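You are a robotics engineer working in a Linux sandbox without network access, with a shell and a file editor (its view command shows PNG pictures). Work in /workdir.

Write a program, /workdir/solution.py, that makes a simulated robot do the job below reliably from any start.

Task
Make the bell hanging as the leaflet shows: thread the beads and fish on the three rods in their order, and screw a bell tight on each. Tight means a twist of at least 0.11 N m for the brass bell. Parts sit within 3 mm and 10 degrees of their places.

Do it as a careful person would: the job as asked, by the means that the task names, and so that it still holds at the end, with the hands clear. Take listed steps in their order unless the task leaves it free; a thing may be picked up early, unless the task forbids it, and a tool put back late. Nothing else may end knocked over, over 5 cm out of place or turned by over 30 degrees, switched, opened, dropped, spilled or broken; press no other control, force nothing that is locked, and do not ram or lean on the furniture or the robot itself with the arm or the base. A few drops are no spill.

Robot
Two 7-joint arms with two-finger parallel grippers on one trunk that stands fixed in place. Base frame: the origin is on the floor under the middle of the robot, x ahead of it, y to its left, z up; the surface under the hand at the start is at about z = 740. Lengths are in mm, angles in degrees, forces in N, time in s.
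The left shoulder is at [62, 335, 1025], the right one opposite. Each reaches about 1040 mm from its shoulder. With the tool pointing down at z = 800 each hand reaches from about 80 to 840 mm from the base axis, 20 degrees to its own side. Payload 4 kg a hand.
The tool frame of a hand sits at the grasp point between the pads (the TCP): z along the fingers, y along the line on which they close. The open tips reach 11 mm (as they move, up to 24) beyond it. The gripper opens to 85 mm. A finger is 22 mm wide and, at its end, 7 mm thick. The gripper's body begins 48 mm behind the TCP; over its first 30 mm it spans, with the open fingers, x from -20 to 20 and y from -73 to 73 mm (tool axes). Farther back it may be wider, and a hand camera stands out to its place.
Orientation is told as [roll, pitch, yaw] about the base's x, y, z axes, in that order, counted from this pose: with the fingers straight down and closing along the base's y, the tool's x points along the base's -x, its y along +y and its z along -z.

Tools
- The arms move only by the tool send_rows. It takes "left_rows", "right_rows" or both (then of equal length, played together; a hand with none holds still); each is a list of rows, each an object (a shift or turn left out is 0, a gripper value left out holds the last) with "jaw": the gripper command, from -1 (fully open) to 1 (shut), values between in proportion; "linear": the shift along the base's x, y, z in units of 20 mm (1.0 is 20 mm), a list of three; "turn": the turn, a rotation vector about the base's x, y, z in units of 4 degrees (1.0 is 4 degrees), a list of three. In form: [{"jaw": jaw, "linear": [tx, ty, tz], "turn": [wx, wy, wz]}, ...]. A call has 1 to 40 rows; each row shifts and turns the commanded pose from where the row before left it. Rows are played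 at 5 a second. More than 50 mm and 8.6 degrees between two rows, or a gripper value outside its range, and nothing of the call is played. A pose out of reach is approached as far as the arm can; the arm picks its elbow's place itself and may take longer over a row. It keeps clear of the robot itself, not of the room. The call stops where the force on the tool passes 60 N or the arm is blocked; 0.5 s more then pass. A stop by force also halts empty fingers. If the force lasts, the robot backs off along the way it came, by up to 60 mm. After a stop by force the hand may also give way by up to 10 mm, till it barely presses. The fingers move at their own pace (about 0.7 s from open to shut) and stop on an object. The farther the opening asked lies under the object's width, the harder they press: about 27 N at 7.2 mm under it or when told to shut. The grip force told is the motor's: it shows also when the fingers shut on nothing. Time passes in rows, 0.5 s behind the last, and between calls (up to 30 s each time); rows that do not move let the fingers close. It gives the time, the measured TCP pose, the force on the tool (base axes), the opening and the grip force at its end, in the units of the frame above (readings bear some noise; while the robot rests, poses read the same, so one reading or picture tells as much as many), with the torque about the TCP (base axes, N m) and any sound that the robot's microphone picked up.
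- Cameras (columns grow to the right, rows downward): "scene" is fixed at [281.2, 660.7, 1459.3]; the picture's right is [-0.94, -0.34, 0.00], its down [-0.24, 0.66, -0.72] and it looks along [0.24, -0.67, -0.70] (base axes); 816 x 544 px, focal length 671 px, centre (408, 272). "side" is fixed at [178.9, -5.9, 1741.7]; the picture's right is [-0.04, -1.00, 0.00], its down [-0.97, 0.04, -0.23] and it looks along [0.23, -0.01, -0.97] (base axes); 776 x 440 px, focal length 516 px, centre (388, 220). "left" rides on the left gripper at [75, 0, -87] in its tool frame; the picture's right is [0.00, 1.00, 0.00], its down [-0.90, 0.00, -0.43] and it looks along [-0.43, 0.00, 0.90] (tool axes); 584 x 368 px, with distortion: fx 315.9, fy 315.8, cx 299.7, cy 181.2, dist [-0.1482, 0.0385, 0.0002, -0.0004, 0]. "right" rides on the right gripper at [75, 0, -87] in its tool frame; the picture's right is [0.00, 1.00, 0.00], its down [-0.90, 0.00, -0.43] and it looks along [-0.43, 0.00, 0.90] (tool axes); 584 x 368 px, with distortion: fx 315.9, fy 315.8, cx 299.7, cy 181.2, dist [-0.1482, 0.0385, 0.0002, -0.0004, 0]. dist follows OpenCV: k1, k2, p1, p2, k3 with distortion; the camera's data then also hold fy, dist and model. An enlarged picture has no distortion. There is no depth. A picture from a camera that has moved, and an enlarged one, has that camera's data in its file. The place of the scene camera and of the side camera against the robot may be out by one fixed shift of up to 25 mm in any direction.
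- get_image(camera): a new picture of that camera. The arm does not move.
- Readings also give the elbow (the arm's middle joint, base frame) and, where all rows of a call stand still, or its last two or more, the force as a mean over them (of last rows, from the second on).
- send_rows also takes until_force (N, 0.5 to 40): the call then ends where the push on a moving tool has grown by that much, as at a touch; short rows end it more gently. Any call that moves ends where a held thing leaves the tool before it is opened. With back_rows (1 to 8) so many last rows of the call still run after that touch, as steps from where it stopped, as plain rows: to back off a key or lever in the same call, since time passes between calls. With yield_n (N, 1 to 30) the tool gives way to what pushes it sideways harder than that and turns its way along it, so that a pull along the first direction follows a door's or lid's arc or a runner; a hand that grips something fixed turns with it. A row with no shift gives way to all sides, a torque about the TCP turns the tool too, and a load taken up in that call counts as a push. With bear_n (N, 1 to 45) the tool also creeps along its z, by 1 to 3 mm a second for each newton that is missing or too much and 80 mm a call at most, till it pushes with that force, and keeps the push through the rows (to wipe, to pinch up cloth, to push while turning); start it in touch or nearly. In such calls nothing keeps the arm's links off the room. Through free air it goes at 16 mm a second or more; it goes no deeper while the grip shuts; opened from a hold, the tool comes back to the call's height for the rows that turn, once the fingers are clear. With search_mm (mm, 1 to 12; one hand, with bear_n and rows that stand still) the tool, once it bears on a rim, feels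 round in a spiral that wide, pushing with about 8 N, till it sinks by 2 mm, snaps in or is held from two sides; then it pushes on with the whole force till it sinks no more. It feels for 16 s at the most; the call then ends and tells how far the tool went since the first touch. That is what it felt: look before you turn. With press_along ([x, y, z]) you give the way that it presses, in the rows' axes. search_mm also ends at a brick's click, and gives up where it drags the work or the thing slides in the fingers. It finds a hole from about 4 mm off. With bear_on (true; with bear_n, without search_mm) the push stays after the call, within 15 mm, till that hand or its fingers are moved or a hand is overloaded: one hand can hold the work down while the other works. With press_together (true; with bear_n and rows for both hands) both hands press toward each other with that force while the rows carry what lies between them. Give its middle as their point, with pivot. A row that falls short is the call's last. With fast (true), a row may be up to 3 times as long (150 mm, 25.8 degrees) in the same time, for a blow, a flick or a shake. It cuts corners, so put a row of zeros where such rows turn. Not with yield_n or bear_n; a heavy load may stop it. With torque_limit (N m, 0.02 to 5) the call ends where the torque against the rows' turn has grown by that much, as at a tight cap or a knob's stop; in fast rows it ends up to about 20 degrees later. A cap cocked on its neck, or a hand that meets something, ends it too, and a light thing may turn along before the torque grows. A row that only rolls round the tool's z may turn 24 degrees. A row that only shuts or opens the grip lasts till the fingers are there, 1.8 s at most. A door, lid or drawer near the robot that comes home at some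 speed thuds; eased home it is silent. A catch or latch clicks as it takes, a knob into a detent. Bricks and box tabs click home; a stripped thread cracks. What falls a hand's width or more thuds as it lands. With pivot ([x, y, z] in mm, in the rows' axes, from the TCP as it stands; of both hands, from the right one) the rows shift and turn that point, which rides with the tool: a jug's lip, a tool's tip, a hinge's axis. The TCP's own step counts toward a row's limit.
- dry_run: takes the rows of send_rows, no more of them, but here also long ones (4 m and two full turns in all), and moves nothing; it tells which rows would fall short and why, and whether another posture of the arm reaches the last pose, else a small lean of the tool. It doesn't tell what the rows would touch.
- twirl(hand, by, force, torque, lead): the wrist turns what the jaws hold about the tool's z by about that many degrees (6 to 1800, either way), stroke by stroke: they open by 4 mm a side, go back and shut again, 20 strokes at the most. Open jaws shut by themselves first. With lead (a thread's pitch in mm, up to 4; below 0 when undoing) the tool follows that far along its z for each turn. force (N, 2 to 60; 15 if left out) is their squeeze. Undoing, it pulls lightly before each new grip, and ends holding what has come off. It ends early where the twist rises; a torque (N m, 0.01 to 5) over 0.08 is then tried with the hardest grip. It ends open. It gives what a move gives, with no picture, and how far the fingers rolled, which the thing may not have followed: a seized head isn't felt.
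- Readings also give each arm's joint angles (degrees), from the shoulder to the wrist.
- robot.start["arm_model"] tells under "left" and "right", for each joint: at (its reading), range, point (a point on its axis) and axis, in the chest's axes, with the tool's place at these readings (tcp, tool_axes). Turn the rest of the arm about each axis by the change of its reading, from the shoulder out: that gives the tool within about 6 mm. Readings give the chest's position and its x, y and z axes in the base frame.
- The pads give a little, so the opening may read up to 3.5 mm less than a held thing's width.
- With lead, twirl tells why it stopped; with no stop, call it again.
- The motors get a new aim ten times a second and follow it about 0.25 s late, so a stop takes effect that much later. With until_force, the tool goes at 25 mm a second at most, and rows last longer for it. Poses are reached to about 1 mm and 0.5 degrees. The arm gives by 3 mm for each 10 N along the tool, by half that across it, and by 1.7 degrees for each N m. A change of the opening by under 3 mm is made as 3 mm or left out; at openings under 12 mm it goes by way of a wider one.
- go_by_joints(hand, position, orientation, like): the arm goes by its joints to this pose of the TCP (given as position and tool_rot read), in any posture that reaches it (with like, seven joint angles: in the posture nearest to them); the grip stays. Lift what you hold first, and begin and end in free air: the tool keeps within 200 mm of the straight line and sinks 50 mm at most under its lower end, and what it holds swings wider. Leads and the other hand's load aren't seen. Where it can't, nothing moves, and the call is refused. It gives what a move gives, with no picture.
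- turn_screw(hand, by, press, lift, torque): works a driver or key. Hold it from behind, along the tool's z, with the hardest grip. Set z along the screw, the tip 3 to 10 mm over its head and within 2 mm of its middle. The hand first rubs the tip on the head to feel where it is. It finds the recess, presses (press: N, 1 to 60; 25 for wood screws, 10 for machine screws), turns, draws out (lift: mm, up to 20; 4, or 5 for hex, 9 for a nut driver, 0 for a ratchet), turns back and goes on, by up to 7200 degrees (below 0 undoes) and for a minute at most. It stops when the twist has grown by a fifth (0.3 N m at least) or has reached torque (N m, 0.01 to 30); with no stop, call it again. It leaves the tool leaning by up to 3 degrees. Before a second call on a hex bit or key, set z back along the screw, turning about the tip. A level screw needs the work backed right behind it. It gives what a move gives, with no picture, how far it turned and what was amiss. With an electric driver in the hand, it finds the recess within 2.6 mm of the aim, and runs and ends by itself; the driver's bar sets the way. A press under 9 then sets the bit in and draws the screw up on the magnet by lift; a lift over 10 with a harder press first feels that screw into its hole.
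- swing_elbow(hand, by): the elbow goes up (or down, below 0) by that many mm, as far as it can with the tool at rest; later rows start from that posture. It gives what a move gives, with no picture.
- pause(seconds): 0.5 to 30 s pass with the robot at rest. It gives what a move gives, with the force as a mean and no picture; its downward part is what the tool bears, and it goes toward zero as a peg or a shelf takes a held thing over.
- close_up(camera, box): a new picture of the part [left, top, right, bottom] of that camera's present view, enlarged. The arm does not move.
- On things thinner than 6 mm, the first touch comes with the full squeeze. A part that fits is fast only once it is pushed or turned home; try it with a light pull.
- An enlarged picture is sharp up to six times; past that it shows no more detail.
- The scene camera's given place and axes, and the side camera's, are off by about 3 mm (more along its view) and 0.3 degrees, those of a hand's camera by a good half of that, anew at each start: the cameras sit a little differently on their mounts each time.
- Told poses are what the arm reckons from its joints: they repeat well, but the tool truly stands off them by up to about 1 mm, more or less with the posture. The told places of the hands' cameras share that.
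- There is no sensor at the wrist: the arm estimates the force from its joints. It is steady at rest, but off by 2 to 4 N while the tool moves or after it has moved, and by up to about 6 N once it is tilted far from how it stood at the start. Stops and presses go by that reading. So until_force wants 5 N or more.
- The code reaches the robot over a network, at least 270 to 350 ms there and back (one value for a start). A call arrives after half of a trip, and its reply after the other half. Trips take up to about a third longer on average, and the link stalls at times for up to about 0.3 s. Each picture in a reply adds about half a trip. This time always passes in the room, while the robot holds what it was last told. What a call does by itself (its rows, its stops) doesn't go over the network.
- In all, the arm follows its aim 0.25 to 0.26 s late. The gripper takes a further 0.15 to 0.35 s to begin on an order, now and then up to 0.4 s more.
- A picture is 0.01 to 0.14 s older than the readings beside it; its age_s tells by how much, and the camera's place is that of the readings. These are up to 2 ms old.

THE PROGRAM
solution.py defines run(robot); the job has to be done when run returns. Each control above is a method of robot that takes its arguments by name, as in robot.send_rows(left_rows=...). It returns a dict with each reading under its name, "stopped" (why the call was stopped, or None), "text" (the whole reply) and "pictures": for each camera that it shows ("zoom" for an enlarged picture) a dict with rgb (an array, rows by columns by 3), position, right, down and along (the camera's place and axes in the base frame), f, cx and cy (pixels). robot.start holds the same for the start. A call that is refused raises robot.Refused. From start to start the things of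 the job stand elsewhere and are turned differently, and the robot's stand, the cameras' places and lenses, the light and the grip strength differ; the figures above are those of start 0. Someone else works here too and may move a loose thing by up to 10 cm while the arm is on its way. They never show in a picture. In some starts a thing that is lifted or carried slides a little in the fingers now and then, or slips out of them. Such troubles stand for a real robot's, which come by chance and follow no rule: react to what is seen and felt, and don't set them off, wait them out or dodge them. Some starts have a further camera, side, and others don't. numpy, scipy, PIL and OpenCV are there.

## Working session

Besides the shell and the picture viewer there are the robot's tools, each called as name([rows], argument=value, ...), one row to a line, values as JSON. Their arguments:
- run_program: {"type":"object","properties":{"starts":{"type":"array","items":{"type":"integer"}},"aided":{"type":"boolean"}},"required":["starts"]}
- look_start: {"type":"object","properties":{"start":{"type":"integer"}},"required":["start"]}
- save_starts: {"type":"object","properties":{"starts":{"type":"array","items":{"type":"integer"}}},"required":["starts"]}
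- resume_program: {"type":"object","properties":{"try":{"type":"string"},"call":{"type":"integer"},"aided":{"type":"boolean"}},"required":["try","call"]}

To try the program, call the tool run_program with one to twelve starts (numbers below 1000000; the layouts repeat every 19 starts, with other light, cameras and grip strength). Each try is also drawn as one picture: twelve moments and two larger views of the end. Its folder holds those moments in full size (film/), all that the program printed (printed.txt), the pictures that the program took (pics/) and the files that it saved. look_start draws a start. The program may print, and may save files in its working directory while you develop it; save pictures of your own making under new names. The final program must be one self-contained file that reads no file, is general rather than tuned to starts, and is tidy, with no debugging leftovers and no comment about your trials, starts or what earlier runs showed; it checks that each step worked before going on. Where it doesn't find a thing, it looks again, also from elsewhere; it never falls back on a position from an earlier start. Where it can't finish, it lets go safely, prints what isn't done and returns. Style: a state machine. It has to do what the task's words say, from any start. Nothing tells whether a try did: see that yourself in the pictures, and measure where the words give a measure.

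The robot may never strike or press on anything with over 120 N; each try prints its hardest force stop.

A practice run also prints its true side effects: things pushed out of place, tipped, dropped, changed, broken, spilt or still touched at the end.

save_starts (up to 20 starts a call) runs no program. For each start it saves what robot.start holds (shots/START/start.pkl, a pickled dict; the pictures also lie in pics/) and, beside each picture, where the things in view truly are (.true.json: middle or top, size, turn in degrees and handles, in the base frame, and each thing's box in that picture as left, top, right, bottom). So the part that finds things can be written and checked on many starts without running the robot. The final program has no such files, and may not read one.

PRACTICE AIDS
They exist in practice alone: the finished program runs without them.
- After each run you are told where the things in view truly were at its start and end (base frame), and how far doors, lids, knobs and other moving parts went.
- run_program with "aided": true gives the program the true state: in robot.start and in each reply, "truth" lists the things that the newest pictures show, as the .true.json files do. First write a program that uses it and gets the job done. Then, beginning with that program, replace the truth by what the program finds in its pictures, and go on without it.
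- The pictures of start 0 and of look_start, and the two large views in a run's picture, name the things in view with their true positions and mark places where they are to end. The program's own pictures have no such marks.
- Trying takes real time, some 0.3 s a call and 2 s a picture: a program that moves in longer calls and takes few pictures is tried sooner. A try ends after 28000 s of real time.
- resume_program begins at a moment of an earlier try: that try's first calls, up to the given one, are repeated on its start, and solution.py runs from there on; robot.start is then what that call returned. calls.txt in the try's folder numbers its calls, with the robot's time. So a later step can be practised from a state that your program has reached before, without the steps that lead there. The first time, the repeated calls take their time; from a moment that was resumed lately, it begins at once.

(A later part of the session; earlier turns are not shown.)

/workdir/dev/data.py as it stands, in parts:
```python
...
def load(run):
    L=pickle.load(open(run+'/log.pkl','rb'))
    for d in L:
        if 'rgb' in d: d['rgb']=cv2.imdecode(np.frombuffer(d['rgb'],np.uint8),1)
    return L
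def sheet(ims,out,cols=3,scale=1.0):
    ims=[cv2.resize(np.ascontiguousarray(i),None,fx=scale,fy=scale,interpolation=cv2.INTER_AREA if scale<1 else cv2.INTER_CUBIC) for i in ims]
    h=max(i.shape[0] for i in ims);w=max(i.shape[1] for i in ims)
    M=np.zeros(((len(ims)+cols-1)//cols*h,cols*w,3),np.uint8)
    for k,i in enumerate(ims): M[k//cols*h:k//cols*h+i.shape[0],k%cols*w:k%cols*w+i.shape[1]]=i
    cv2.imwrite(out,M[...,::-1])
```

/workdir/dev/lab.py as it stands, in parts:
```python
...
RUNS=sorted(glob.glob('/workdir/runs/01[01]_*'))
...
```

```bash
cd /workdir && cat src/p1_shapes.py && cat src/p2_vision.py
```

```text
# ---------------------------------------------------------------- shapes

def ring(radius, z, count=40):
    a = np.linspace(0, 2 * np.pi, count, endpoint=False)
    return np.c_[radius * np.cos(a), radius * np.sin(a), np.full(count, z)]


def lathe(profile, count=40):
    return np.vstack([ring(r, z, count) for r, z in profile])


def box_corners(low, high):
    return np.array([[x, y, z] for x in (low[0], high[0]) for y in (low[1], high[1])
                     for z in (low[2], high[2])], float)


def fish_slab(outline, bevel=0.7):
    """A convex side outline (x, z) drawn out to the fish's thickness, with its edges broken."""
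    outline = np.array(outline, float)
    inner = outline - bevel * unit(outline - outline.mean(0))
    return np.vstack([np.insert(o, 1, y, axis=1)
                      for o, y in ((outline, 7 - bevel), (outline, bevel - 7), (inner, 7), (inner, -7))])


@dataclass
class Crease:
    """A closed sharp edge that shows inside a shape's outline."""
    line: np.ndarray
    facing: np.ndarray
    weight: float
    lighter: int = 0         # 1 where its outside is the lighter side, -1 its inside, 0 either
    seen_within: float = 80.0


@dataclass
class Shape:
    """A rigid thing as convex pieces, with the sharp edges that show inside its outline."""
    name: str
    pieces: list
    creases: list = ()
    half_height: float = 0.0
    width: float = 0.0       # between the pads, when held for threading

    def __post_init__(self):
        self.points = np.vstack(self.pieces)
        self.radius = np.linalg.norm(self.points, axis=1).max()


def hole_creases(z, mouth):
    """The chamfered ends of a bore along z."""
    return [crease for s in (1, -1) for crease in (Crease(ring(mouth, s * z), s * Z, 0.7),
                                                   Crease(ring(2.9, s * (z - mouth + 2.9)), s * Z, 1.5, 1, 50))]


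def bead_shape():
    half = [(10.47, 3.0), (10.0, 5.0), (8.9, 6.9), (7.25, 8.5)]
    creases = hole_creases(8.5, 4.15) + [Crease(ring(7.25, s * 8.5), s * Z, 0.7) for s in (1, -1)]
    return Shape("bead", [lathe(half + [(r, -z) for r, z in half])], creases, 8.5, 21.0)


def fish_shape():
    """The hole runs along z through the origin; the tail points along x."""
    a = np.linspace(0, 2 * np.pi, 48, endpoint=False)
    body = np.c_[np.minimum(23 * np.cos(a), 21.9), np.clip(15.5 * np.sin(a), -14.5, 14.5)]
    fins = [[(20.5, 0), (21.9, s * 4.8), (34.1, s * 12.2), (31.4, 0)] for s in (1, -1)]
    side = np.r_[body[3:46], [(21.9, -4.8), (34.1, -12.2), (31.4, 0), (34.1, 12.2), (21.9, 4.8)]]
    creases = hole_creases(14.5, 3.9) + [Crease(np.insert(side * 0.985, 1, s * 6.7, axis=1), s * Y, 0.3)
                                    for s in (1, -1)]
    return Shape("fish", [fish_slab(o) for o in [body] + fins], creases, 14.5, 14.0)


def bell_shape(CLR=2.8,CLZ=15):
    """The mouth opens along z."""
    cup = [(7.0, -10.5), (10.6, -8.3), (13.5, -5.2), (15.3, -1.7), (16.0, 2.0), (16.0, 17.0)]
    pieces = [lathe([(7.0, -20.0), (7.0, -9.5)]), lathe(cup), lathe([(16.0, 16.5), (17.0, 19.0), (17.0, 20.0)])]
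    creases = [Crease(ring(17.0, 20.0), Z, 0.5), Crease(ring(15.9, 20.0), Z, 1.5, 1),
               Crease(ring(CLR, CLZ), Z, 2.0, -1, 45)]
    return Shape("bell", pieces, creases, 20.0, 33.2)


def bar_shapes():
    """The bar and its rods, from the middle of the bar's top; the bar runs along y."""
    w, length, h = np.array(BAR_SIZE) / [2, 2, 1]
    top = np.array([[w, length, 0], [-w, length, 0], [-w, -length, 0], [w, -length, 0]])
    bar = Shape("bar", [top])
    rods = {name: Shape("rod", [lathe([(ROD_RADIUS, 0), (ROD_RADIUS, tall - 1.2), (1.4, tall)], 24) + y * Y])
            for name, (y, tall) in RODS.items()}
    return bar, rods


BEAD, FISH, BELL = bead_shape(), fish_shape(), bell_shape()
BAR, ROD_SHAPES = bar_shapes()


def tip_reach(gap):
    """How far the finger tips stand out beyond the TCP at this opening."""
    return np.sqrt(57.15 ** 2 - (gap / 2 - 5) ** 2) - 32.3


def hand_boxes(gap, shut_to=None):
    """The hand as boxes (low and high corner) in its tool frame, pads first.

    With shut_to, the fingers take up all the room that they sweep in closing to that opening.
    """
    shut_to = gap if shut_to is None else shut_to
    inner, outer, tip, root = shut_to / 2, gap / 2, tip_reach(shut_to), tip_reach(gap)
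    finger = [((-11, inner, root - 38), (11, outer + 7, tip)),
              ((-10, inner + 7, root - 42), (10, outer + 14, tip - 6)),
              ((-14, inner, root - 64), (14, outer + 33, tip - 41))]
    boxes = [box for low, high in finger
             for box in ((low, high), ((low[0], -high[1], low[2]), (high[0], -low[1], high[2])))]
    boxes += [((-18, -outer - 42, -50), (18, -min(inner, 9), tip - 60)),
              ((-18, min(inner, 9), -50), (18, outer + 42, tip - 60)),
              ((-20, -73, -100), (20, 73, -48)),        # body
              ((-57, -17, -126), (-30, 17, -82)),       # box opposite the camera
              ((62, -15, -122), (99, 15, -83)),         # camera
              ((30, -8, -135), (70, 8, -100)),          # its stalk
              ((30, -49, -182), (76, 49, -143)),        # module on the wrist
              ((-40, -40, -200), (40, 40, -98)),
              ((-48, -48, -360), (48, 48, -200))]
    return np.array(boxes, float)


# ---------------------------------------------------------------- pictures

def camera_pose(picture):
    axes = np.array([picture["right"], picture["down"], picture["along"]], float).T
    return Pose(np.array(picture["position"], float), axes)


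def sample(image, uv):
    """The image at the pixel places uv (rows by columns by 2)."""
    uv = uv.astype(np.float32)
    return cv2.remap(image, uv[..., 0], uv[..., 1], cv2.INTER_LINEAR, borderMode=cv2.BORDER_REPLICATE)


class View:
    """An undistorted picture from a hand's camera, and where it was taken from."""

    def __init__(self, picture, tool, gap, mount_error):
        self.rgb = picture["rgb"].astype(np.float32) / 255
        self.f, self.centre = picture["f"], np.array([picture["cx"], picture["cy"]]) - 0.5
        self.tool, self.told = tool, camera_pose(picture)
        self.correct(mount_error)
        self.clear = np.ones(self.rgb.shape[:2], np.uint8)
        for low, high in hand_boxes(gap)[:8]:
            self.hide(tool.to_base(box_corners(low, high)))
        red, green, blue = cv2.split(cv2.GaussianBlur(self.rgb, (0, 0), 0.7))
        self.tones = cv2.merge([(red + green + blue) / 3, 1.3 * (red - green), (red + green) / 2 - blue])

    def correct(self, mount_error):
        """Sets the camera off its told place by a shift and a turn in the tool's axes."""
        R = self.tool.R
        self.camera = Pose(self.told.p + R @ mount_error.p, R @ mount_error.R @ R.T @ self.told.R)

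    def project(self, points):
        seen = self.camera.to_local(points)
        return seen[..., :2] / np.maximum(seen[..., 2:], 1.0) * self.f + self.centre

    def scale(self, point):
        """Pixels per mm at that point."""
        return self.f / max(self.camera.to_local(point)[2], 1.0)

    def on_level(self, uv, z):
        """Where the rays through the pixels meet the level z."""
        x = (np.asarray(uv, float) - self.centre) / self.f
        rays = np.concatenate([x, np.ones_like(x[..., :1])], -1) @ self.camera.R.T
        return self.camera.p + rays * (z - self.camera.p[2]) / np.minimum(rays[..., 2:], -1e-3)

    def paint(self, mask, points, value, grow=0.0):
        hull = cv2.convexHull(np.round(self.project(points)).astype(np.int32))
        cv2.fillConvexPoly(mask, hull, value)
        if grow:
            cv2.polylines(mask, [hull], True, value, max(1, int(2 * grow * self.scale(points.mean(0)))))

    def hide(self, points, grow=0.0):
        """Marks what lies behind this convex thing as not to be seen."""
        self.paint(self.clear, points, 0, grow)

    def shows(self, uv):
        u, v = np.moveaxis(np.round(uv).astype(int), -1, 0)
        height, width = self.clear.shape
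        inside = (u > 1) & (u < width - 2) & (v > 1) & (v < height - 2)
        return inside & (self.clear[np.clip(v, 0, height - 1), np.clip(u, 0, width - 1)] > 0)


@dataclass
class Outline:
    """Samples of the edges that a shape shows in a view."""
    points: np.ndarray
    uv: np.ndarray
    normals: np.ndarray
    weights: np.ndarray
    lighter: np.ndarray
    outer: np.ndarray

    def only(self, keep):
        return Outline(*(a[keep] for a in vars(self).values()))


def outline(shape, pose, view, spacing=1.0):
    """The shape's edges, sampled every spacing mm; the normals point outward."""
    gap_px = spacing * view.scale(pose.p)
    hulls, lines = [], []
    for piece in shape.pieces:
        points = pose.to_base(piece)
        uv = view.project(points)
        order = cv2.convexHull(uv.astype(np.float32), returnPoints=False)[:, 0]
        hulls.append(uv[order])
        lines.append((points[order], uv[order], 1.0, 0))
    to_camera = unit(pose.to_local(view.camera.p))
    for crease in shape.creases:
        if to_camera @ crease.facing > np.cos(np.radians(crease.seen_within)):
            points = pose.to_base(crease.line)
            uv = view.project(points)
            way = 1 if cv2.contourArea(uv.astype(np.float32), True) > 0 else -1
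            lines.append((points[::way], uv[::way], crease.weight, crease.lighter))
    found = []
    for i, (points, uv, weight, lighter) in enumerate(lines):
        edges = np.roll(uv, -1, 0) - uv
        lengths = np.linalg.norm(edges, axis=1) + 1e-9
        ends = np.cumsum(lengths)
        count = max(int(ends[-1] / gap_px), 4)
        at = (np.arange(count) + 0.5) * ends[-1] / count
        k = np.searchsorted(ends, at)
        part = (1 - (ends[k] - at) / lengths[k])[:, None]
        places = points[k] + part * (points[(k + 1) % len(points)] - points[k])
        seen = view.project(places)
        keep = np.ones(count, bool)
        for j, hull in enumerate(hulls if i < len(hulls) else []):
            if j != i:
                outward = unit(np.roll(hull, -1, 0) - hull) @ [[0, -1], [1, 0]]
                keep &= (seen @ outward.T - (hull * outward).sum(1)).max(1) > (-0.01 if j > i else 0.2)
        normals = (edges[k] / lengths[k, None]) @ [[0, -1], [1, 0]]
        found.append((places[keep], seen[keep], normals[keep],
                      *(np.full(keep.sum(), a) for a in (weight, lighter, i < len(hulls)))))
    return Outline(*map(np.concatenate, zip(*found)))


def nearest_edges(view, line, reach):
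    """How far along its normal (pixels) each sample finds an edge, and how distinct that is (0 to 1)."""
    scale = view.scale(line.points.mean(0))
    stride = max(1.0, reach * scale / 12)
    half = int(max(reach * scale / stride, 2.0)) + 3
    offsets = np.arange(-half, half + 1) * stride
    across = line.uv[:, None] + offsets[:, None] * line.normals[:, None]
    along = stride * line.normals[:, None] @ [[0, -1], [1, 0]]
    tones = sum(sample(view.tones, across + k * along) for k in (-1, 0, 1)) / 3
    change = (tones[:, 2:] - tones[:, :-2]) / (0.1 + tones[:, :, :1].mean(1, keepdims=True))
    slope = np.where(line.lighter[:, None] == 0, np.linalg.norm(change, axis=2),
                     np.maximum(line.lighter[:, None] * change[..., 0], 0))
    before, middle, after = slope[:, :-2], slope[:, 1:-1], slope[:, 2:]
    offsets = offsets[2:-2]
    merit = np.sqrt(middle) * ((middle >= before) & (middle > after))
    merit *= np.exp(-0.5 * (offsets / max(0.7 * reach * scale, 1.5)) ** 2)
    best = merit.argmax(1)
    a, b, c = (s[np.arange(len(best)), best] for s in (before, middle, after))
    shift = np.clip(0.5 * (a - c) / np.minimum(a - 2 * b + c, -1e-6), -0.5, 0.5)
    distinct = b ** 2 / (b ** 2 + 0.08 ** 2) * (merit.max(1) > 0)
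    return offsets[best] + shift * stride, distinct


@dataclass
class Matches:
    """Edge samples, the way each has to move to meet the picture's edge, and by how much."""
    points: np.ndarray
    ways: np.ndarray
    misses: np.ndarray
    weights: np.ndarray
    hits: np.ndarray
    wanted: np.ndarray

    def rows(self, pivot):
        """How the misses answer to a shift and to a turn about the pivot."""
        return np.c_[self.ways, np.radians(np.cross(self.points - pivot, self.ways))]

    def share(self):
        return self.hits.sum() / max(self.wanted.sum(), 1e-9)


def match(shapes, pose, views, reach, spacing=1.0):
    found = [(np.zeros((0, 3)),) * 2 + (np.zeros(0),) * 4]
    for view in views:
        for shape in shapes:
            line = outline(shape, pose, view, spacing)
            line = line.only(view.shows(line.uv))
            if len(line.uv) < 3:
                continue
            misses, distinct = nearest_edges(view, line, reach)
            depth = view.camera.to_local(line.points)[:, 2]
            misses *= depth / view.f
            x = (line.uv - view.centre) / view.f
            ways = np.c_[line.normals, -(line.normals * x).sum(1)] @ view.camera.R.T
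            close = np.exp(-0.5 * (misses / np.maximum(0.35, 0.7 * depth / view.f)) ** 2)
            found.append((line.points, ways, misses, line.weights * distinct * spacing,
                          line.weights * distinct * close, line.weights))
    return Matches(*map(np.concatenate, zip(*found)))


def robust_step(rows, misses, weights, reach, stiffness, pull):
    """The least-squares step, held by a prior, that heeds only the misses that agree."""
    step = np.zeros(len(pull))
    for _ in range(4):
        w = weights / 0.5 ** 2 / (1 + ((misses - rows @ step) / (0.35 * reach)) ** 2) ** 2
        step = np.linalg.solve(stiffness + rows.T @ (w[:, None] * rows),
                               stiffness @ pull + rows.T @ (w * misses))
    return step


def fit(shapes, pose, views, doubt, axes=np.eye(3), reach=3.0, spacing=1.0):
    """Moves the shapes, as one body, onto the edges in the views.

    doubt tells how far the pose may be out: three shifts and three turns, along axes.
    Returns the pose and the share of the outline that lies on an edge there.
    """
    frame = np.kron(np.eye(2), axes)
    stiffness = frame @ np.diag(np.asarray(doubt, float) ** -2) @ frame.T
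    first = pose
    for span in np.r_[np.geomspace(reach, 0.6, 6), 0.6]:
        found = match(shapes, pose, views, span, spacing)
        pull = np.r_[first.p - pose.p, turn_of(first.R @ pose.R.T)]
        step = robust_step(found.rows(pose.p), found.misses, found.weights, span, stiffness, pull)
        pose = Pose(pose.p + step[:3], turn(step[3:]) @ pose.R)
    return pose, found.share()


def calibrate(bar, views):
    """Finds how a hand's camera truly sits on it from views of the bare bar, and the bar with it.

    Unknown are the bar's x, y and yaw, the camera's shift and turn in the tool frame, and for
    each view the little by which the tool stood off its told place.
    """
    shapes = [BAR, *ROD_SHAPES.values()]
    doubt = np.r_[20, 20, 5, 3, 3, 4, 0.3, 0.3, 0.3, np.full(3 * len(views), 0.3)]
    x = np.zeros(len(doubt))
    for span in np.r_[np.geomspace(6.0, 0.7, 8), 0.7, 0.7]:
        pose = Pose(bar.p + [x[0], x[1], 0], turn(Z, x[2]) @ bar.R)
        error = Pose(x[3:6], turn(x[6:9]))
        blocks, found = [], []
        for i, view in enumerate(views):
            view.correct(error)
            seen = match(shapes, pose.shifted(x[9 + 3 * i:12 + 3 * i]), [view], span, 2.0)
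            block = np.zeros((len(seen.misses), len(x)))
            block[:, :3] = seen.rows(pose.p)[:, [0, 1, 5]]
            block[:, 3:9] = -seen.rows(view.camera.p) @ np.kron(np.eye(2), view.tool.R)
            block[:, 9 + 3 * i:12 + 3 * i] = seen.ways
            blocks.append(block)
            found.append(seen)
        x += robust_step(np.vstack(blocks), np.concatenate([f.misses for f in found]),
                         np.concatenate([f.weights for f in found]), span, np.diag(doubt ** -2), -x)
    return pose, error, min(f.share() for f in found), x
```

```bash
cd /workdir && cat src/p3_arm.py && cat dev/lab.py && cat dev/g1.py && cat dev/data.py
```

```text
# ---------------------------------------------------------------- the arms

class Blocked(Exception):
    """A move did not get where it was meant to."""


class Kinematics:
    """The arm's joints, to tell beforehand which poses it reaches and in what posture."""

    EASY = np.array([0.0, 20.0, -25.0, 85.0, 10.0, 80.0, 0.0])
    PULL = np.array([0.3, 0.3, 1.0, 0.0, 0.3, 0.3, 0.0])
    SPARE = np.array([10.0, 10.0, 10.0, 1.0, 10.0, 5.0, 15.0])

    def __init__(self, start, side):
        model = start["arm_model"][side]
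        chest = Pose(np.array(start["chest position"]), np.array(start["chest axes"]).T)
        self.at = np.array(model["at"])
        self.low, self.high = np.array(model["range"]).T
        self.points = chest.to_base(model["point"])
        self.axes = unit(np.array(model["axis"]) @ chest.R.T)
        self.tool = chest @ Pose(np.array(model["tcp"]), np.array(model["tool_axes"]).T)
        self.shoulder = self.points[1]
        self.hand_length = np.linalg.norm(self.points[5] - self.tool.p)
        self.span = (np.linalg.norm(self.points[3] - self.points[1])
                     + np.linalg.norm(self.points[5] - self.points[3]))
        self.roll_per_yaw = float(np.sign(self.axes[6] @ Z))

    def forward(self, q):
        moved = Pose(np.zeros(3))
        points, axes = np.empty((7, 3)), np.empty((7, 3))
        for i in range(7):
            points[i], axes[i] = moved.to_base(self.points[i]), moved.R @ self.axes[i]
            R = turn(axes[i], q[i] - self.at[i])
            moved = Pose(points[i] - R @ points[i], R) @ moved
        return moved @ self.tool, points, axes

    def stretch(self, pose):
        """The distance from shoulder to wrist at this tool pose."""
        return np.linalg.norm(pose.backed(self.hand_length).p - self.shoulder)

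    def solve(self, pose):
        """Joint angles for this tool pose in an easy posture, or None."""
        wrist = pose.backed(self.hand_length).p
        if not 250 < self.stretch(pose) < self.span + 5 or wrist[0] < 150:
            return None
        q = self.EASY.copy()
        q[0] = np.sign(self.axes[0] @ Z) * heading(wrist - self.shoulder) - 15
        yaw_error = pose.lean_and_yaw()[1] - self.forward(q)[0].lean_and_yaw()[1]
        q[6] = self.roll_per_yaw * wrap(yaw_error)
        low, high = self.low + self.SPARE, self.high - self.SPARE
        for _ in range(40):
            tool, points, axes = self.forward(q)
            error = np.r_[pose.p - tool.p, 4 * turn_of(pose.R @ tool.R.T)]
            J = np.r_[np.radians(np.cross(axes, tool.p - points)).T, 4 * axes.T]
            q[6] = wrap(q[6])
            inside = np.clip(q, low + 4, high - 4)
            cramped = (inside != q) & (np.arange(7) != 3)
            pull = 1e-3 * np.where(cramped, 30.0, self.PULL) + 1e-4
            aim = np.where(cramped, inside, np.where(self.PULL > 0, self.EASY, q))
            step = np.linalg.solve(J.T @ J + np.diag(pull), J.T @ error + pull * (aim - q))
            q += step * min(1.0, 25.0 / np.abs(step).max())
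            q[3] = max(q[3], self.low[3])
            if np.abs(step).max() < 0.2:
                break
        fits = np.linalg.norm(error) < 2.5 and np.all((q > low) & (q < high))
        return q if fits else None


class Arm:
    """One arm with its gripper and camera."""

    def __init__(self, robot, side):
        self.robot, self.side = robot, side
        self.joints = Kinematics(robot.start, side)
        self.lens = robot.start["pictures"][side]
        self.take(robot.start, resync=True)
        self.mount = self.pose.inverse() @ camera_pose(self.lens)
        self.mount_error = Pose(np.zeros(3))

    def take(self, reply, resync=False):
        """Keeps the readings of a reply."""
        self.reply = reply
        R = Rotation.from_euler("xyz", self.reading("tool_rot"), degrees=True).as_matrix()
        self.pose = Pose(self.reading("position"), R @ TOOL_DOWN)
        self.q = self.reading("joint angles")
        self.gap = float(self.reading("finger_gap"))
        if resync or reply["stopped"]:
            self.aim = self.pose
        return reply["stopped"]

    def reading(self, name):
        return np.array(self.reply[f"{self.side}_{name}"], float)

    def rows(self, poses):
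        return [{"linear": ((b.p - a.p) / 20).tolist(), "turn": (turn_of(b.R @ a.R.T) / 4).tolist()}
                for a, b in zip([self.aim] + poses, poses)]

    def send(self, rows, **options):
        return self.take(self.robot.send_rows(**{f"{self.side}_rows": rows}, **options))

    def play(self, poses, **options):
        """Follows the poses; returns why the arm stopped early, or None."""
        for first in range(0, len(poses), 40):
            batch = poses[first:first + 40]
            rows = self.rows(batch)
            self.aim = batch[-1]
            stopped = self.send(rows, **options)
            if stopped:
                return stopped
            if np.linalg.norm(self.pose.p - self.aim.p) > 6:
                self.aim = self.pose
                return "fell short"
        return None

    def line(self, pose, step=25.0, **options):
        return self.play(between(self.aim, pose, step), **options)

    def settle(self, pose):
        """Goes to a nearby pose and takes out most of what the arm lands beside it."""
        stopped = self.line(pose)
        for _ in range(2):
            error = pose.p - self.pose.p
            if stopped or np.abs(error[:2]).max() < 0.4:
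                break
            stopped = self.line(self.aim.shifted(0.6 * error))
        return stopped

    def set_gap(self, gap):
        return self.send([{"jaw": float(np.clip(1 - 2 * gap / 85.0, -1, 1))}])

    def yaw_change(self, start, q_start, goal, q_goal):
        """How far to yaw from start to goal so that the wrist stays within its range."""
        short = wrap(goal.lean_and_yaw()[1] - start.lean_and_yaw()[1])
        by_wrist = self.joints.roll_per_yaw * (q_goal[6] - q_start[6])
        return short + 360.0 * round((by_wrist - short) / 360.0)

    def go_by_joints(self, pose):
        q = self.joints.solve(pose)
        if q is None:
            raise Blocked("out of reach")
        angles = Rotation.from_matrix(pose.R @ TOOL_DOWN).as_euler("xyz", degrees=True)
        try:
            reply = self.robot.go_by_joints(hand=self.side, position=pose.p.tolist(),
                                            orientation=angles.tolist(), like=q.tolist())
        except self.robot.Refused as refusal:
            raise Blocked(str(refusal))
        if self.take(reply, resync=True):
            raise Blocked(reply["stopped"])

    def pose_to_see(self, point, distance, R, off_axis=(0.0, 0.0)):
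        """The tool pose with axes R that has the point at that distance from the camera.

        off_axis is how far right and down of the picture's middle it is to show, in degrees.
        """
        ray = unit(np.r_[np.tan(np.radians(off_axis)), 1.0])
        return Pose(point - R @ self.mount.to_base(distance * ray), R)

    def picture(self, point=None, radius=None):
        """An enlarged picture that shows a ball around the point, or else the whole view."""
        height, width = self.lens["rgb"].shape[:2]
        box = np.array([0.0, 0.0, width, height])
        if point is not None:
            seen = (self.pose @ self.mount.shifted(self.mount_error.p)).to_local(point)
            x = seen[:2] / seen[2]
            k1, k2 = self.lens["dist"][:2]
            middle = (x * (1 + k1 * (x @ x) + k2 * (x @ x) ** 2) * self.lens["f"]
                      + [self.lens["cx"], self.lens["cy"]])
            half = np.array([width / height, 1.0]) * np.clip(
                radius * self.lens["f"] / seen[2], height / 12, height / 2)
            middle = np.clip(middle, half, box[2:] - half)
            box = np.r_[middle - half, middle + half]
        reply = self.robot.close_up(camera=self.side, box=[int(round(b)) for b in box])
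        return View(reply["pictures"]["zoom"], self.pose, self.gap, self.mount_error)


import sys,glob,time; sys.path.insert(0,'/workdir/dev')
from data import *
for f in sorted(glob.glob('/workdir/src/p*.py')): exec(compile(open(f).read(),f,'exec'))
np.set_printoptions(precision=2,suppress=True,linewidth=200)
RUNS=sorted(glob.glob('/workdir/runs/01[01]_*'))
NOERR=Pose(np.zeros(3))
def mk(d,err=NOERR): return View(d,Pose(d['tool_p'],d['tool_R']),d['gap'],err)
def bar_of(L):
    T=L[0]['truth']; b=[t for t in T if t['name'] in('hanging bar','bar holder')]
    if b: B=np.array(b[0]['centre'])
    else: B=np.array([t for t in T if t['name']=='bell peg strip'][0]['centre'])+[35,290,0]
    B[2]=777; return B
def draw(view,items,k=1):
    im=cv2.resize((view.rgb*255).astype('u1'),None,fx=k,fy=k,interpolation=cv2.INTER_CUBIC)
    for it in items:
        sh,po=it[:2]
        l=outline(sh,po,view,max(1,4/view.scale(po.p)/k))
        for u,o,s in zip(l.uv,l.outer,view.shows(l.uv)):
            if np.abs(u).max()<3000: cv2.circle(im,tuple(np.round((u+.5)*k-.5).astype(int).tolist()),0 if k==1 else 1,((0,255,255) if o else (255,0,255)) if s else (90,90,255),-1)
        if len(it)>2: cv2.putText(im,it[2],tuple((np.clip(view.project(po.p),-999,1999)*k+[8,-12]).astype(int).tolist()),0,.45,(255,255,255),1)
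    return im
def true_pose(t):
    c=np.array(t['centre']); n=t['name'].split()[-1]
    if n=='fish':
        R=turn(Z,t['yaw']); return FISH,Pose(c-5.75*R[:,0],R)
    return {'bead':BEAD,'bell':BELL}[n],Pose(c)
import pickle
CAL=pickle.load(open('/workdir/dev/cal.pkl','rb'))
def mkc(r,d): return mk(d,Pose(*CAL[r,d['side']]))
def pairs(r,L):
    for i,d in enumerate(L):
        if d['tag']=='v1' and i+1<len(L) and L[i+1]['tag']=='v2': yield d['thing'],L[i-1],d,L[i+1]
import pickle
def camera_pose(p): return Pose(np.array(p['position'],float),np.array([p['right'],p['down'],p['along']],float).T)
LOG=[]
class View:
    def __init__(s,pic,tool,gap,err):
        s.d=dict(pic); s.d['rgb']=cv2.imencode('.png',pic['rgb'])[1].tobytes(); s.d.update(tool_p=tool.p,tool_R=tool.R,gap=gap); LOG.append(s.d)
def run(robot):
    try: go(robot)
    finally: pickle.dump(LOG,open('log.pkl','wb'))
def go(robot):
    np.set_printoptions(precision=0,suppress=True,linewidth=200)
    A={s:Arm(robot,s) for s in('left','right')}; S={'left':1,'right':-1}
    T=robot.start['truth']; LOG.append({'tag':'truth','truth':T})
    def snap(a,tag,*k,**kw):
        a.picture(*k).d.update(tag=tag,side=a.side,q=a.q,**kw)
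    def fly(a,pose,top=1000):
        q=a.joints.solve(pose)
        if q is None: return False
        way=[]; cur=a.aim
        z=max(top,cur.p[2],pose.p[2]) if np.linalg.norm((cur.p-pose.p)[:2])>120 else max(cur.p[2],pose.p[2])
        way+=between(cur,cur.at_height(z),40); way+=between(cur.at_height(z),pose.at_height(z),40,a.yaw_change(cur,a.q,pose,q)); way+=between(pose.at_height(z),pose,30)
        st=a.play(way)
        if st: print('fly',a.side,pose.p,st,a.q,q)
        return not st
    def park(a): fly(a,Pose(np.array([360,480.*S[a.side],1080]),tool_turn(90*S[a.side])))
    for s,a in A.items():
        a.go_by_joints(Pose(np.array([400,280.*S[s],1100]),tool_turn(45*S[s])))
    bar=[t for t in T if t['name'] in('hanging bar','bar holder')]
    if bar: B=np.array(bar[0]['centre'])
    else:
        st=[t for t in T if t['name']=='bell peg strip'][0]; B=np.array(st['centre'])+[35,290,0]
    B[2]=777
    for a in A.values(): park(a)
    for s,a in A.items():
        fly(a,Pose(np.array([380,40.*S[s],1110]),tool_turn(0,5))); snap(a,'over')
        fly(a,Pose(np.array([B[0]-30,B[1],1050]),tool_turn(0,28))); snap(a,'leaf')
        park(a)
    for s,a in A.items():
        for dy in (100,300):
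            for dx in ((-150,60) if dy==100 else (60,-150)):
                P=np.array([B[0]+dx,B[1]+dy*S[s],750.])
                for yaw,pitch in ((0,-8),(0,5),(30*S[s],-8),(180,-8),(0,20),(30*S[s],5),(-30*S[s],15),(0,35)):
                    if fly(a,a.pose_to_see(P,350,tool_turn(yaw,pitch),(0,-11))): snap(a,'survey',P,150); break
                else: print('no survey',P)
        for yaw,d in ((10,330),(100,260),(190,330),(280,260),(10,220)):
            for pitch in (0,-15,15,-30,30):
                if fly(a,a.pose_to_see(B+[0,0,20],d+30,tool_turn(yaw*S[s],pitch),(0,-8))): snap(a,'bar',B+[0,0,20],105); break
            else: print('no bar',s,yaw)
        rng=np.random.default_rng(int(B[0]+B[1]))
        for t in T:
            if t['name'].split()[-1] not in('bead','fish','bell') or (t['centre'][1]-B[1])*S[s]<0: continue
            P=np.array(t['centre'])
            for k in range(8):
                yaw=rng.uniform(0,360) if P[0]<B[0]+50 else rng.uniform(-40,40)
                R=tool_turn(yaw); v2=Pose(P+[0,0,95 if abs(P[0]-B[0])>110 else 130],R); v1=a.pose_to_see(P,260,R,(14,-16))
                if a.joints.solve(v1) is None or a.joints.solve(v2) is None: continue
                if not fly(a,v1): continue
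                snap(a,'near',P,115,thing=t); snap(a,'v1',P,42,thing=t)
                if abs(P[0]-B[0])<110: v2=v2.at_height(935)
                if fly(a,v2): snap(a,'v2',P,42,thing=t)
                break
            else: print('no look',t['name'],P)
        park(a)
import pickle,cv2,numpy as np
def load(run):
    L=pickle.load(open(run+'/log.pkl','rb'))
    for d in L:
        if 'rgb' in d: d['rgb']=cv2.imdecode(np.frombuffer(d['rgb'],np.uint8),1)
    return L
def sheet(ims,out,cols=3,scale=1.0):
    ims=[cv2.resize(np.ascontiguousarray(i),None,fx=scale,fy=scale,interpolation=cv2.INTER_AREA if scale<1 else cv2.INTER_CUBIC) for i in ims]
    h=max(i.shape[0] for i in ims);w=max(i.shape[1] for i in ims)
    M=np.zeros(((len(ims)+cols-1)//cols*h,cols*w,3),np.uint8)
    for k,i in enumerate(ims): M[k//cols*h:k//cols*h+i.shape[0],k%cols*w:k%cols*w+i.shape[1]]=i
    cv2.imwrite(out,M[...,::-1])
```

```bash
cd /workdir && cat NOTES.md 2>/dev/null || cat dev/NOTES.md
```

```text
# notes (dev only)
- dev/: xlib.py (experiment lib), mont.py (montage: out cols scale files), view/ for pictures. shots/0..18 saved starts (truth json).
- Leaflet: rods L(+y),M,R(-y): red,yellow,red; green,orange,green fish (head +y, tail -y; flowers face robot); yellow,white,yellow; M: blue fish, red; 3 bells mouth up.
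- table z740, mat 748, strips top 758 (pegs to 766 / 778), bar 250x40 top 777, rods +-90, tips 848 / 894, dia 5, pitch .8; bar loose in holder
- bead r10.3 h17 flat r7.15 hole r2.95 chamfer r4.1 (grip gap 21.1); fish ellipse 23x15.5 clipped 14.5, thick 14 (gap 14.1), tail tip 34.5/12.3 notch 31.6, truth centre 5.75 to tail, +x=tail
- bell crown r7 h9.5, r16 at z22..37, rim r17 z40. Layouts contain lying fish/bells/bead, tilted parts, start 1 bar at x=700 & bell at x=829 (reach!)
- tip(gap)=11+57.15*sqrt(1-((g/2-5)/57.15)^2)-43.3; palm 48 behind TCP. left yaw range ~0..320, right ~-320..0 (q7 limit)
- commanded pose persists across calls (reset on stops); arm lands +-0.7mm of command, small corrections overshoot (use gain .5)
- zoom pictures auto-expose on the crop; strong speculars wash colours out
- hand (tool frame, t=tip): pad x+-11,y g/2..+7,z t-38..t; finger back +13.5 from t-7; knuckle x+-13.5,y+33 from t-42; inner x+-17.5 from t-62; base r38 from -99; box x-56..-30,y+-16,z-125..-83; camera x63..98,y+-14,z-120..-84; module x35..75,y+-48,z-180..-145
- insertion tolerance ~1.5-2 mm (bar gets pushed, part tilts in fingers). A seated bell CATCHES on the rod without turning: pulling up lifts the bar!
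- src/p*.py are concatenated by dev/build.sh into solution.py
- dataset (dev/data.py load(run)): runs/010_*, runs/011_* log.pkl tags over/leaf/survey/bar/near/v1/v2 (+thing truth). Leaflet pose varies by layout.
```

View /workdir/start0/pics/000_scene.png

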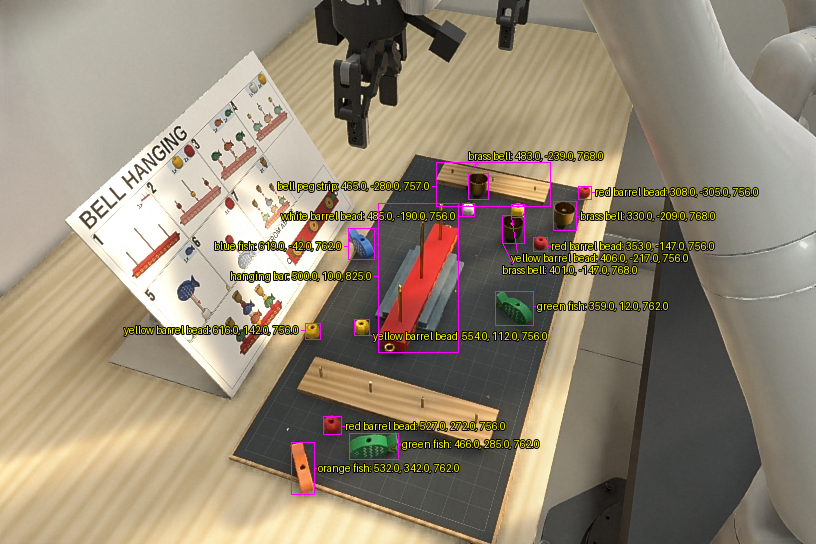

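```bash
cd /workdir && cat > /tmp/s1.py <<'E'
exec(open('/workdir/dev/lab.py').read())
r=RUNS[0]; L=load(r)
print(r,[ (d['tag'],d.get('side')) for d in L][:22], L[1]['rgb'].shape)
ims=[d['rgb'] for d in L if d['tag'] in('over','leaf','survey')]
sheet(ims,'/workdir/view/a.png',3,1.0)
E
python /tmp/s1.py
```

```text
/workdir/runs/010_start22 [('truth', None), ('over', 'left'), ('leaf', 'left'), ('over', 'right'), ('leaf', 'right'), ('survey', 'left'), ('survey', 'left'), ('survey', 'left'), ('survey', 'left'), ('bar', 'left'), ('bar', 'left'), ('bar', 'left'), ('bar', 'left'), ('bar', 'left'), ('near', 'left'), ('v1', 'left'), ('v2', 'left'), ('near', 'left'), ('v1', 'left'), ('v2', 'left'), ('near', 'left'), ('v1', 'left')] (372, 584, 3)
```

View /workdir/view/a.png

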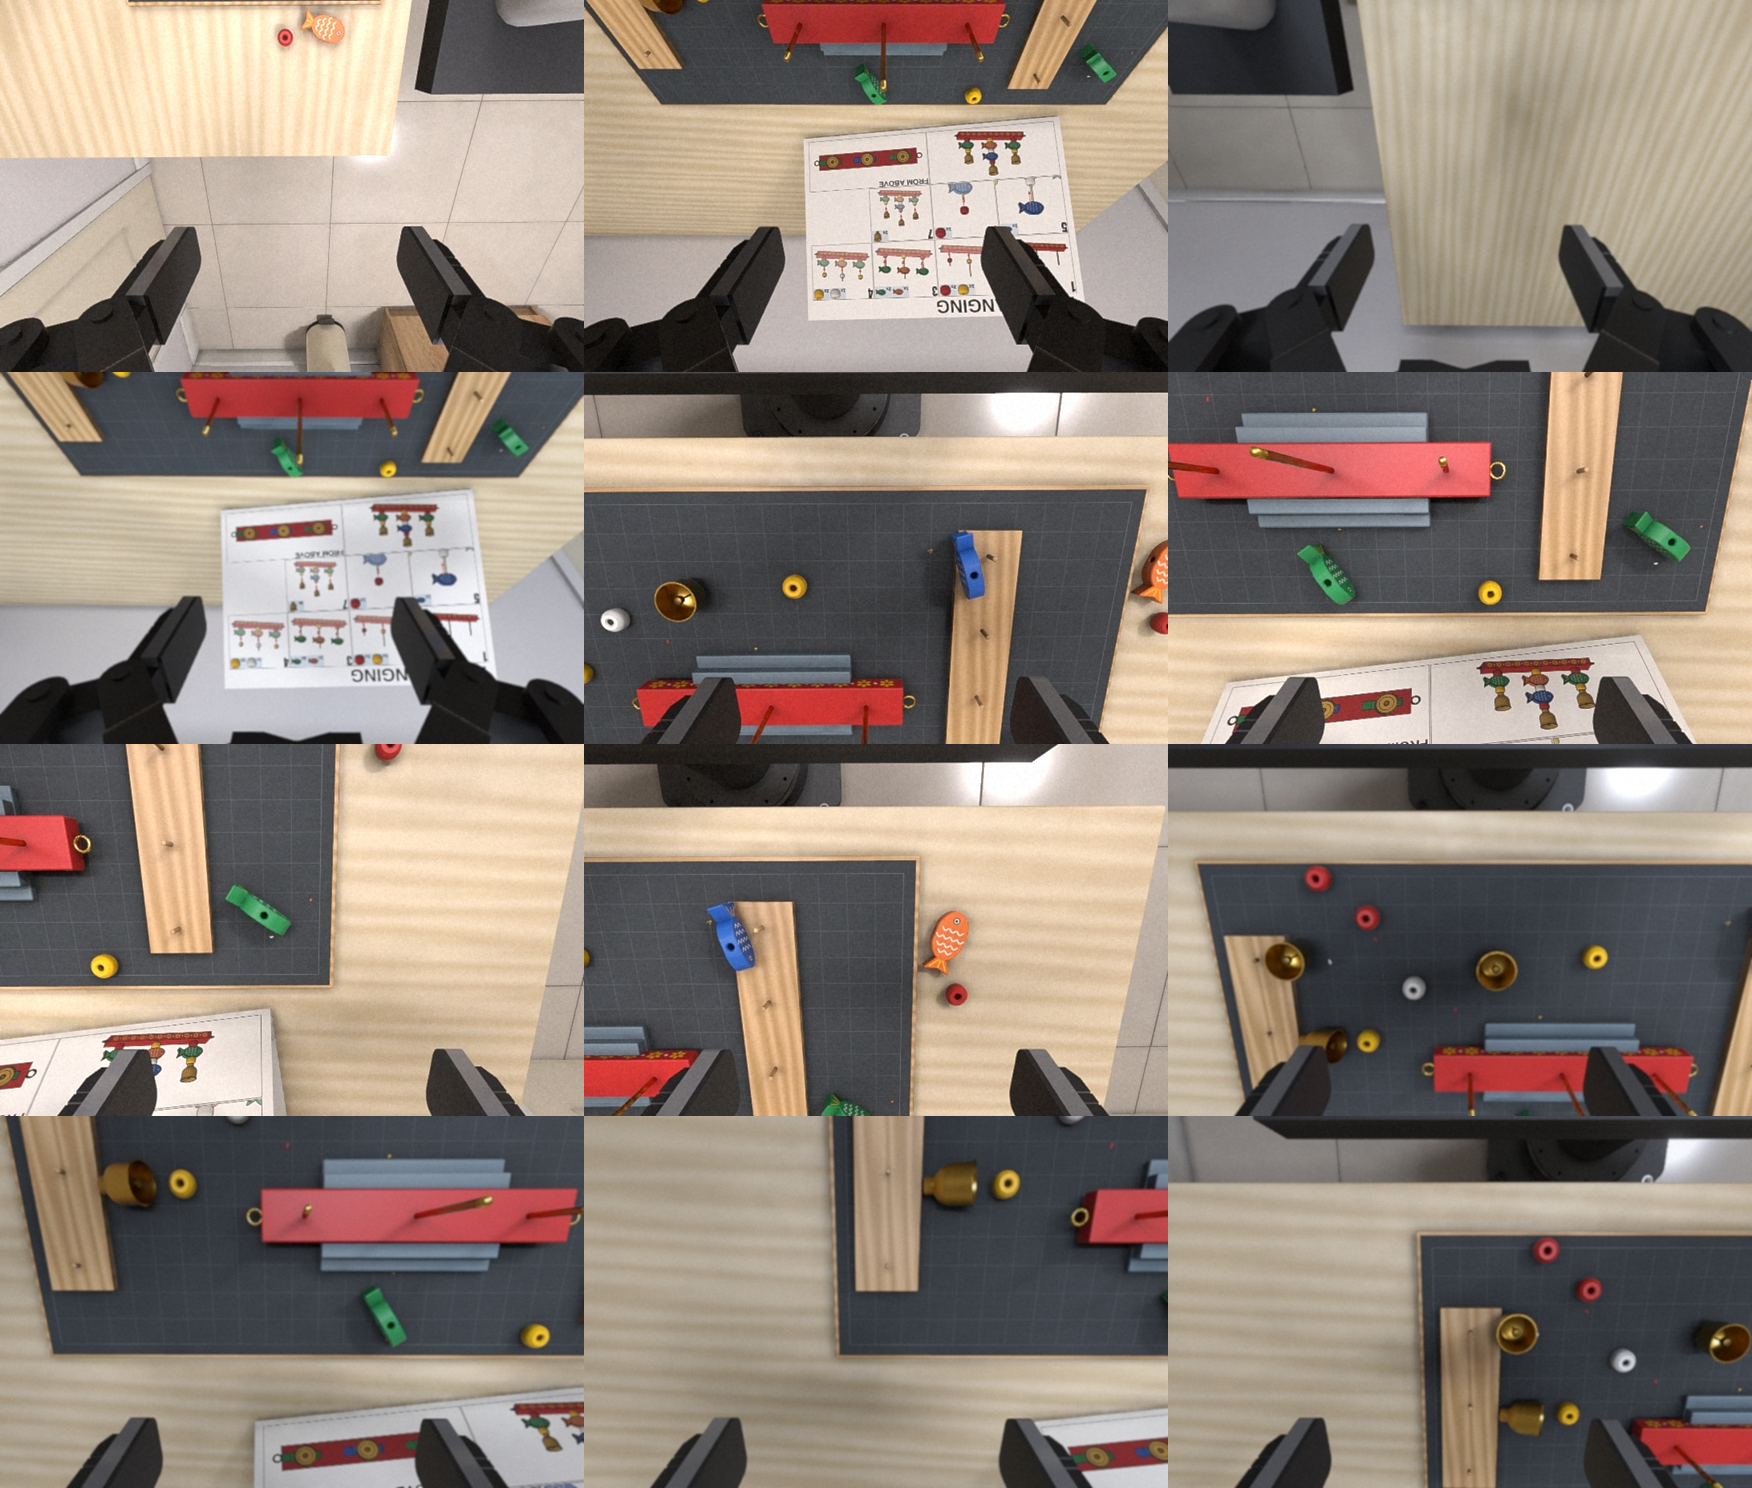

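```bash
cd /workdir && cat dev/truth.py; cat > /tmp/s2.py <<'E'
import json,glob
for s in range(19):
    T={}
    for f in glob.glob(f'/workdir/shots/{s}/pics/*.true.json'):
        J=json.load(open(f)); J=J if isinstance(J,list) else J.get('things',J)
        for t in J: T[(t['name'],tuple(t['centre']))]=t
    T=list(T.values())
    b=[t for t in T if t['name'] in('hanging bar','bar holder')]
    B=b[0]['centre'] if b else None
    if B is None:
        st=[t for t in T if t['name']=='bell peg strip'][0]['centre'];B=[st[0]+35,st[1]+290]
    o=[]
    for t in T:
        n=t['name'].split()[-1]
        if n in('bead','fish','bell'):
            z0={'bead':756,'fish':762,'bell':768}[n]
            if t.get('tilt',0)>4 or abs(t['centre'][2]-z0)>1.5: o.append(f"{t['name'].split()[0][:3]}{n}({t['centre'][0]-B[0]:.0f},{t['centre'][1]-B[1]:.0f},{t['centre'][2]:.0f} t{t.get('tilt',0):.0f})")
    print(s,B[:2],sum(t['name'].split()[-1] in('bead','fish','bell') for t in T),' '.join(o))
E
python /tmp/s2.py
```

```text
import json,glob,numpy as np
def layout(s):
    T={}
    for f in sorted(glob.glob(f'/workdir/shots/{s%19}/pics/*.true.json')):
        d=json.load(open(f))
        d=d if isinstance(d,list) else d.get('things',d)
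        for t in d: T[(t['name'],tuple(t['centre']))]=t
    return sorted(T.values(),key=lambda t:t['name'])
if __name__=='__main__':
    for s in range(19):
        L=layout(s); print('--',s, 'side' if glob.glob(f'/workdir/shots/{s}/pics/*side.png') else '')
        o=[]
        for t in L:
            n=t['name'].split(); n=n[0][:3]+n[-1][:2]
            c=t['centre']; o.append(f"{n}({c[0]:.0f},{c[1]:.0f},{c[2]:.0f}"+(f",y{t['yaw']:.0f}" if 'fish' in t['name'] or t['tilt']>3 else '')+(f",T{t['tilt']}" if t['tilt']>1 else '')+')')
        print(' '.join(o))
0 [500.0, 10.0] 14 
1 [700.0, 10.0] 14 orafish(-11,212,772 t0) yelbead(-18,351,751 t26)
2 [450.0, 60.0] 14 brabell(-127,-279,778 t0) brabell(159,27,755 t65)
3 [450.0, 10.0] 14 orafish(-125,366,747 t90) blufish(-134,180,772 t0) redbead(-73,378,748 t180) brabell(-25,-240,764 t72)
4 [500.0, -40.0] 14 grefish(-26,359,747 t90) orafish(-74,160,769 t19) brabell(-89,-271,778 t0) brabell(-19,-265,778 t0)
5 [450.0, 60.0] 14 orafish(31,349,760 t20) brabell(-92,-281,778 t0)
6 [450.0, 110.0] 14 blufish(154,233,747 t90)
7 [450.0, 110.0] 14 brabell(-56,-278,778 t0) brabell(-209,-177,760 t0)
8 [500.0, 10.0] 14 grefish(-215,143,759 t14) blufish(-212,278,760 t16) grefish(-51,178,772 t0) brabell(-87,-276,778 t0) brabell(-25,-353,756 t88)
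9 [450.0, 10.0] 14 grefish(43,201,772 t0) brabell(-45,-317,778 t0)
10 [550.0, 160.0] 14 orafish(-237,-43,747 t90) blufish(-183,194,765 t12) redbead(-147,-352,748 t0) brabell(-35,-290,778 t0) brabell(12,-239,764 t72)
11 [550.0, -40.0] 14 brabell(-148,-253,763 t73) brabell(-49,-242,763 t65)
12 [450.0, 10.0] 14 grefish(-221,-97,751 t95)
13 [450.0, 60.0] 14 orafish(-173,235,766 t19) brabell(-51,-277,778 t0)
14 [500.0, -40.0] 14 orafish(-99,220,772 t0) grefish(-84,362,747 t90) brabell(-20,-298,778 t0)
15 [550.0, 60.0] 14 grefish(-227,173,747 t90) brabell(-152,-312,763 t74)
16 [450.0, 10.0] 14 redbead(118,364,750 t96) brabell(-125,-285,778 t0) brabell(-35,-290,778 t0)
17 [450.0, 60.0] 14 blufish(-40,187,772 t0) brabell(-154,-321,764 t72) brabell(-20,-281,778 t0) brabell(79,-373,755 t65)
18 [500.0, 110.0] 14 orafish(89,190,772 t0) grefish(-74,242,766 t16) yelbead(-185,351,750 t19) brabell(-110,-290,778 t0) brabell(-53,-312,778 t0)
```

```bash
cd /workdir && cat > /tmp/s1.py <<'E'
exec(open('/workdir/dev/lab.py').read())
ims=[]
for k,r in enumerate(RUNS[2:]):
    L=load(r); o=[d for d in L if d['tag']=='over']; ims.append(o[k%2]['rgb']); print(r,o[k%2]['tool_p'])
for r in RUNS[2:4]:
    ims.append([d for d in load(r) if d['tag']=='leaf'][0]['rgb'])
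sheet(ims,'/workdir/view/a.png',3,1.0)
E
python /tmp/s1.py
```

```text
/workdir/runs/011_start124 [ 379.    39.5 1109.9]
/workdir/runs/011_start144 [ 379.1  -39.4 1109.7]
/workdir/runs/011_start164 [ 379.1   39.8 1109.6]
/workdir/runs/011_start20 [ 380.4  -40.8 1109.1]
/workdir/runs/011_start206 [ 379.    39.5 1109.8]
/workdir/runs/011_start226 [ 380.6  -39.2 1109.4]
/workdir/runs/011_start246 [ 379.6   39.4 1109.1]
/workdir/runs/011_start40 [ 379.   -40.3 1109.5]
/workdir/runs/011_start61 [ 379.8   39.8 1110.1]
/workdir/runs/011_start81 [ 379.5  -39.9 1109.6]
```

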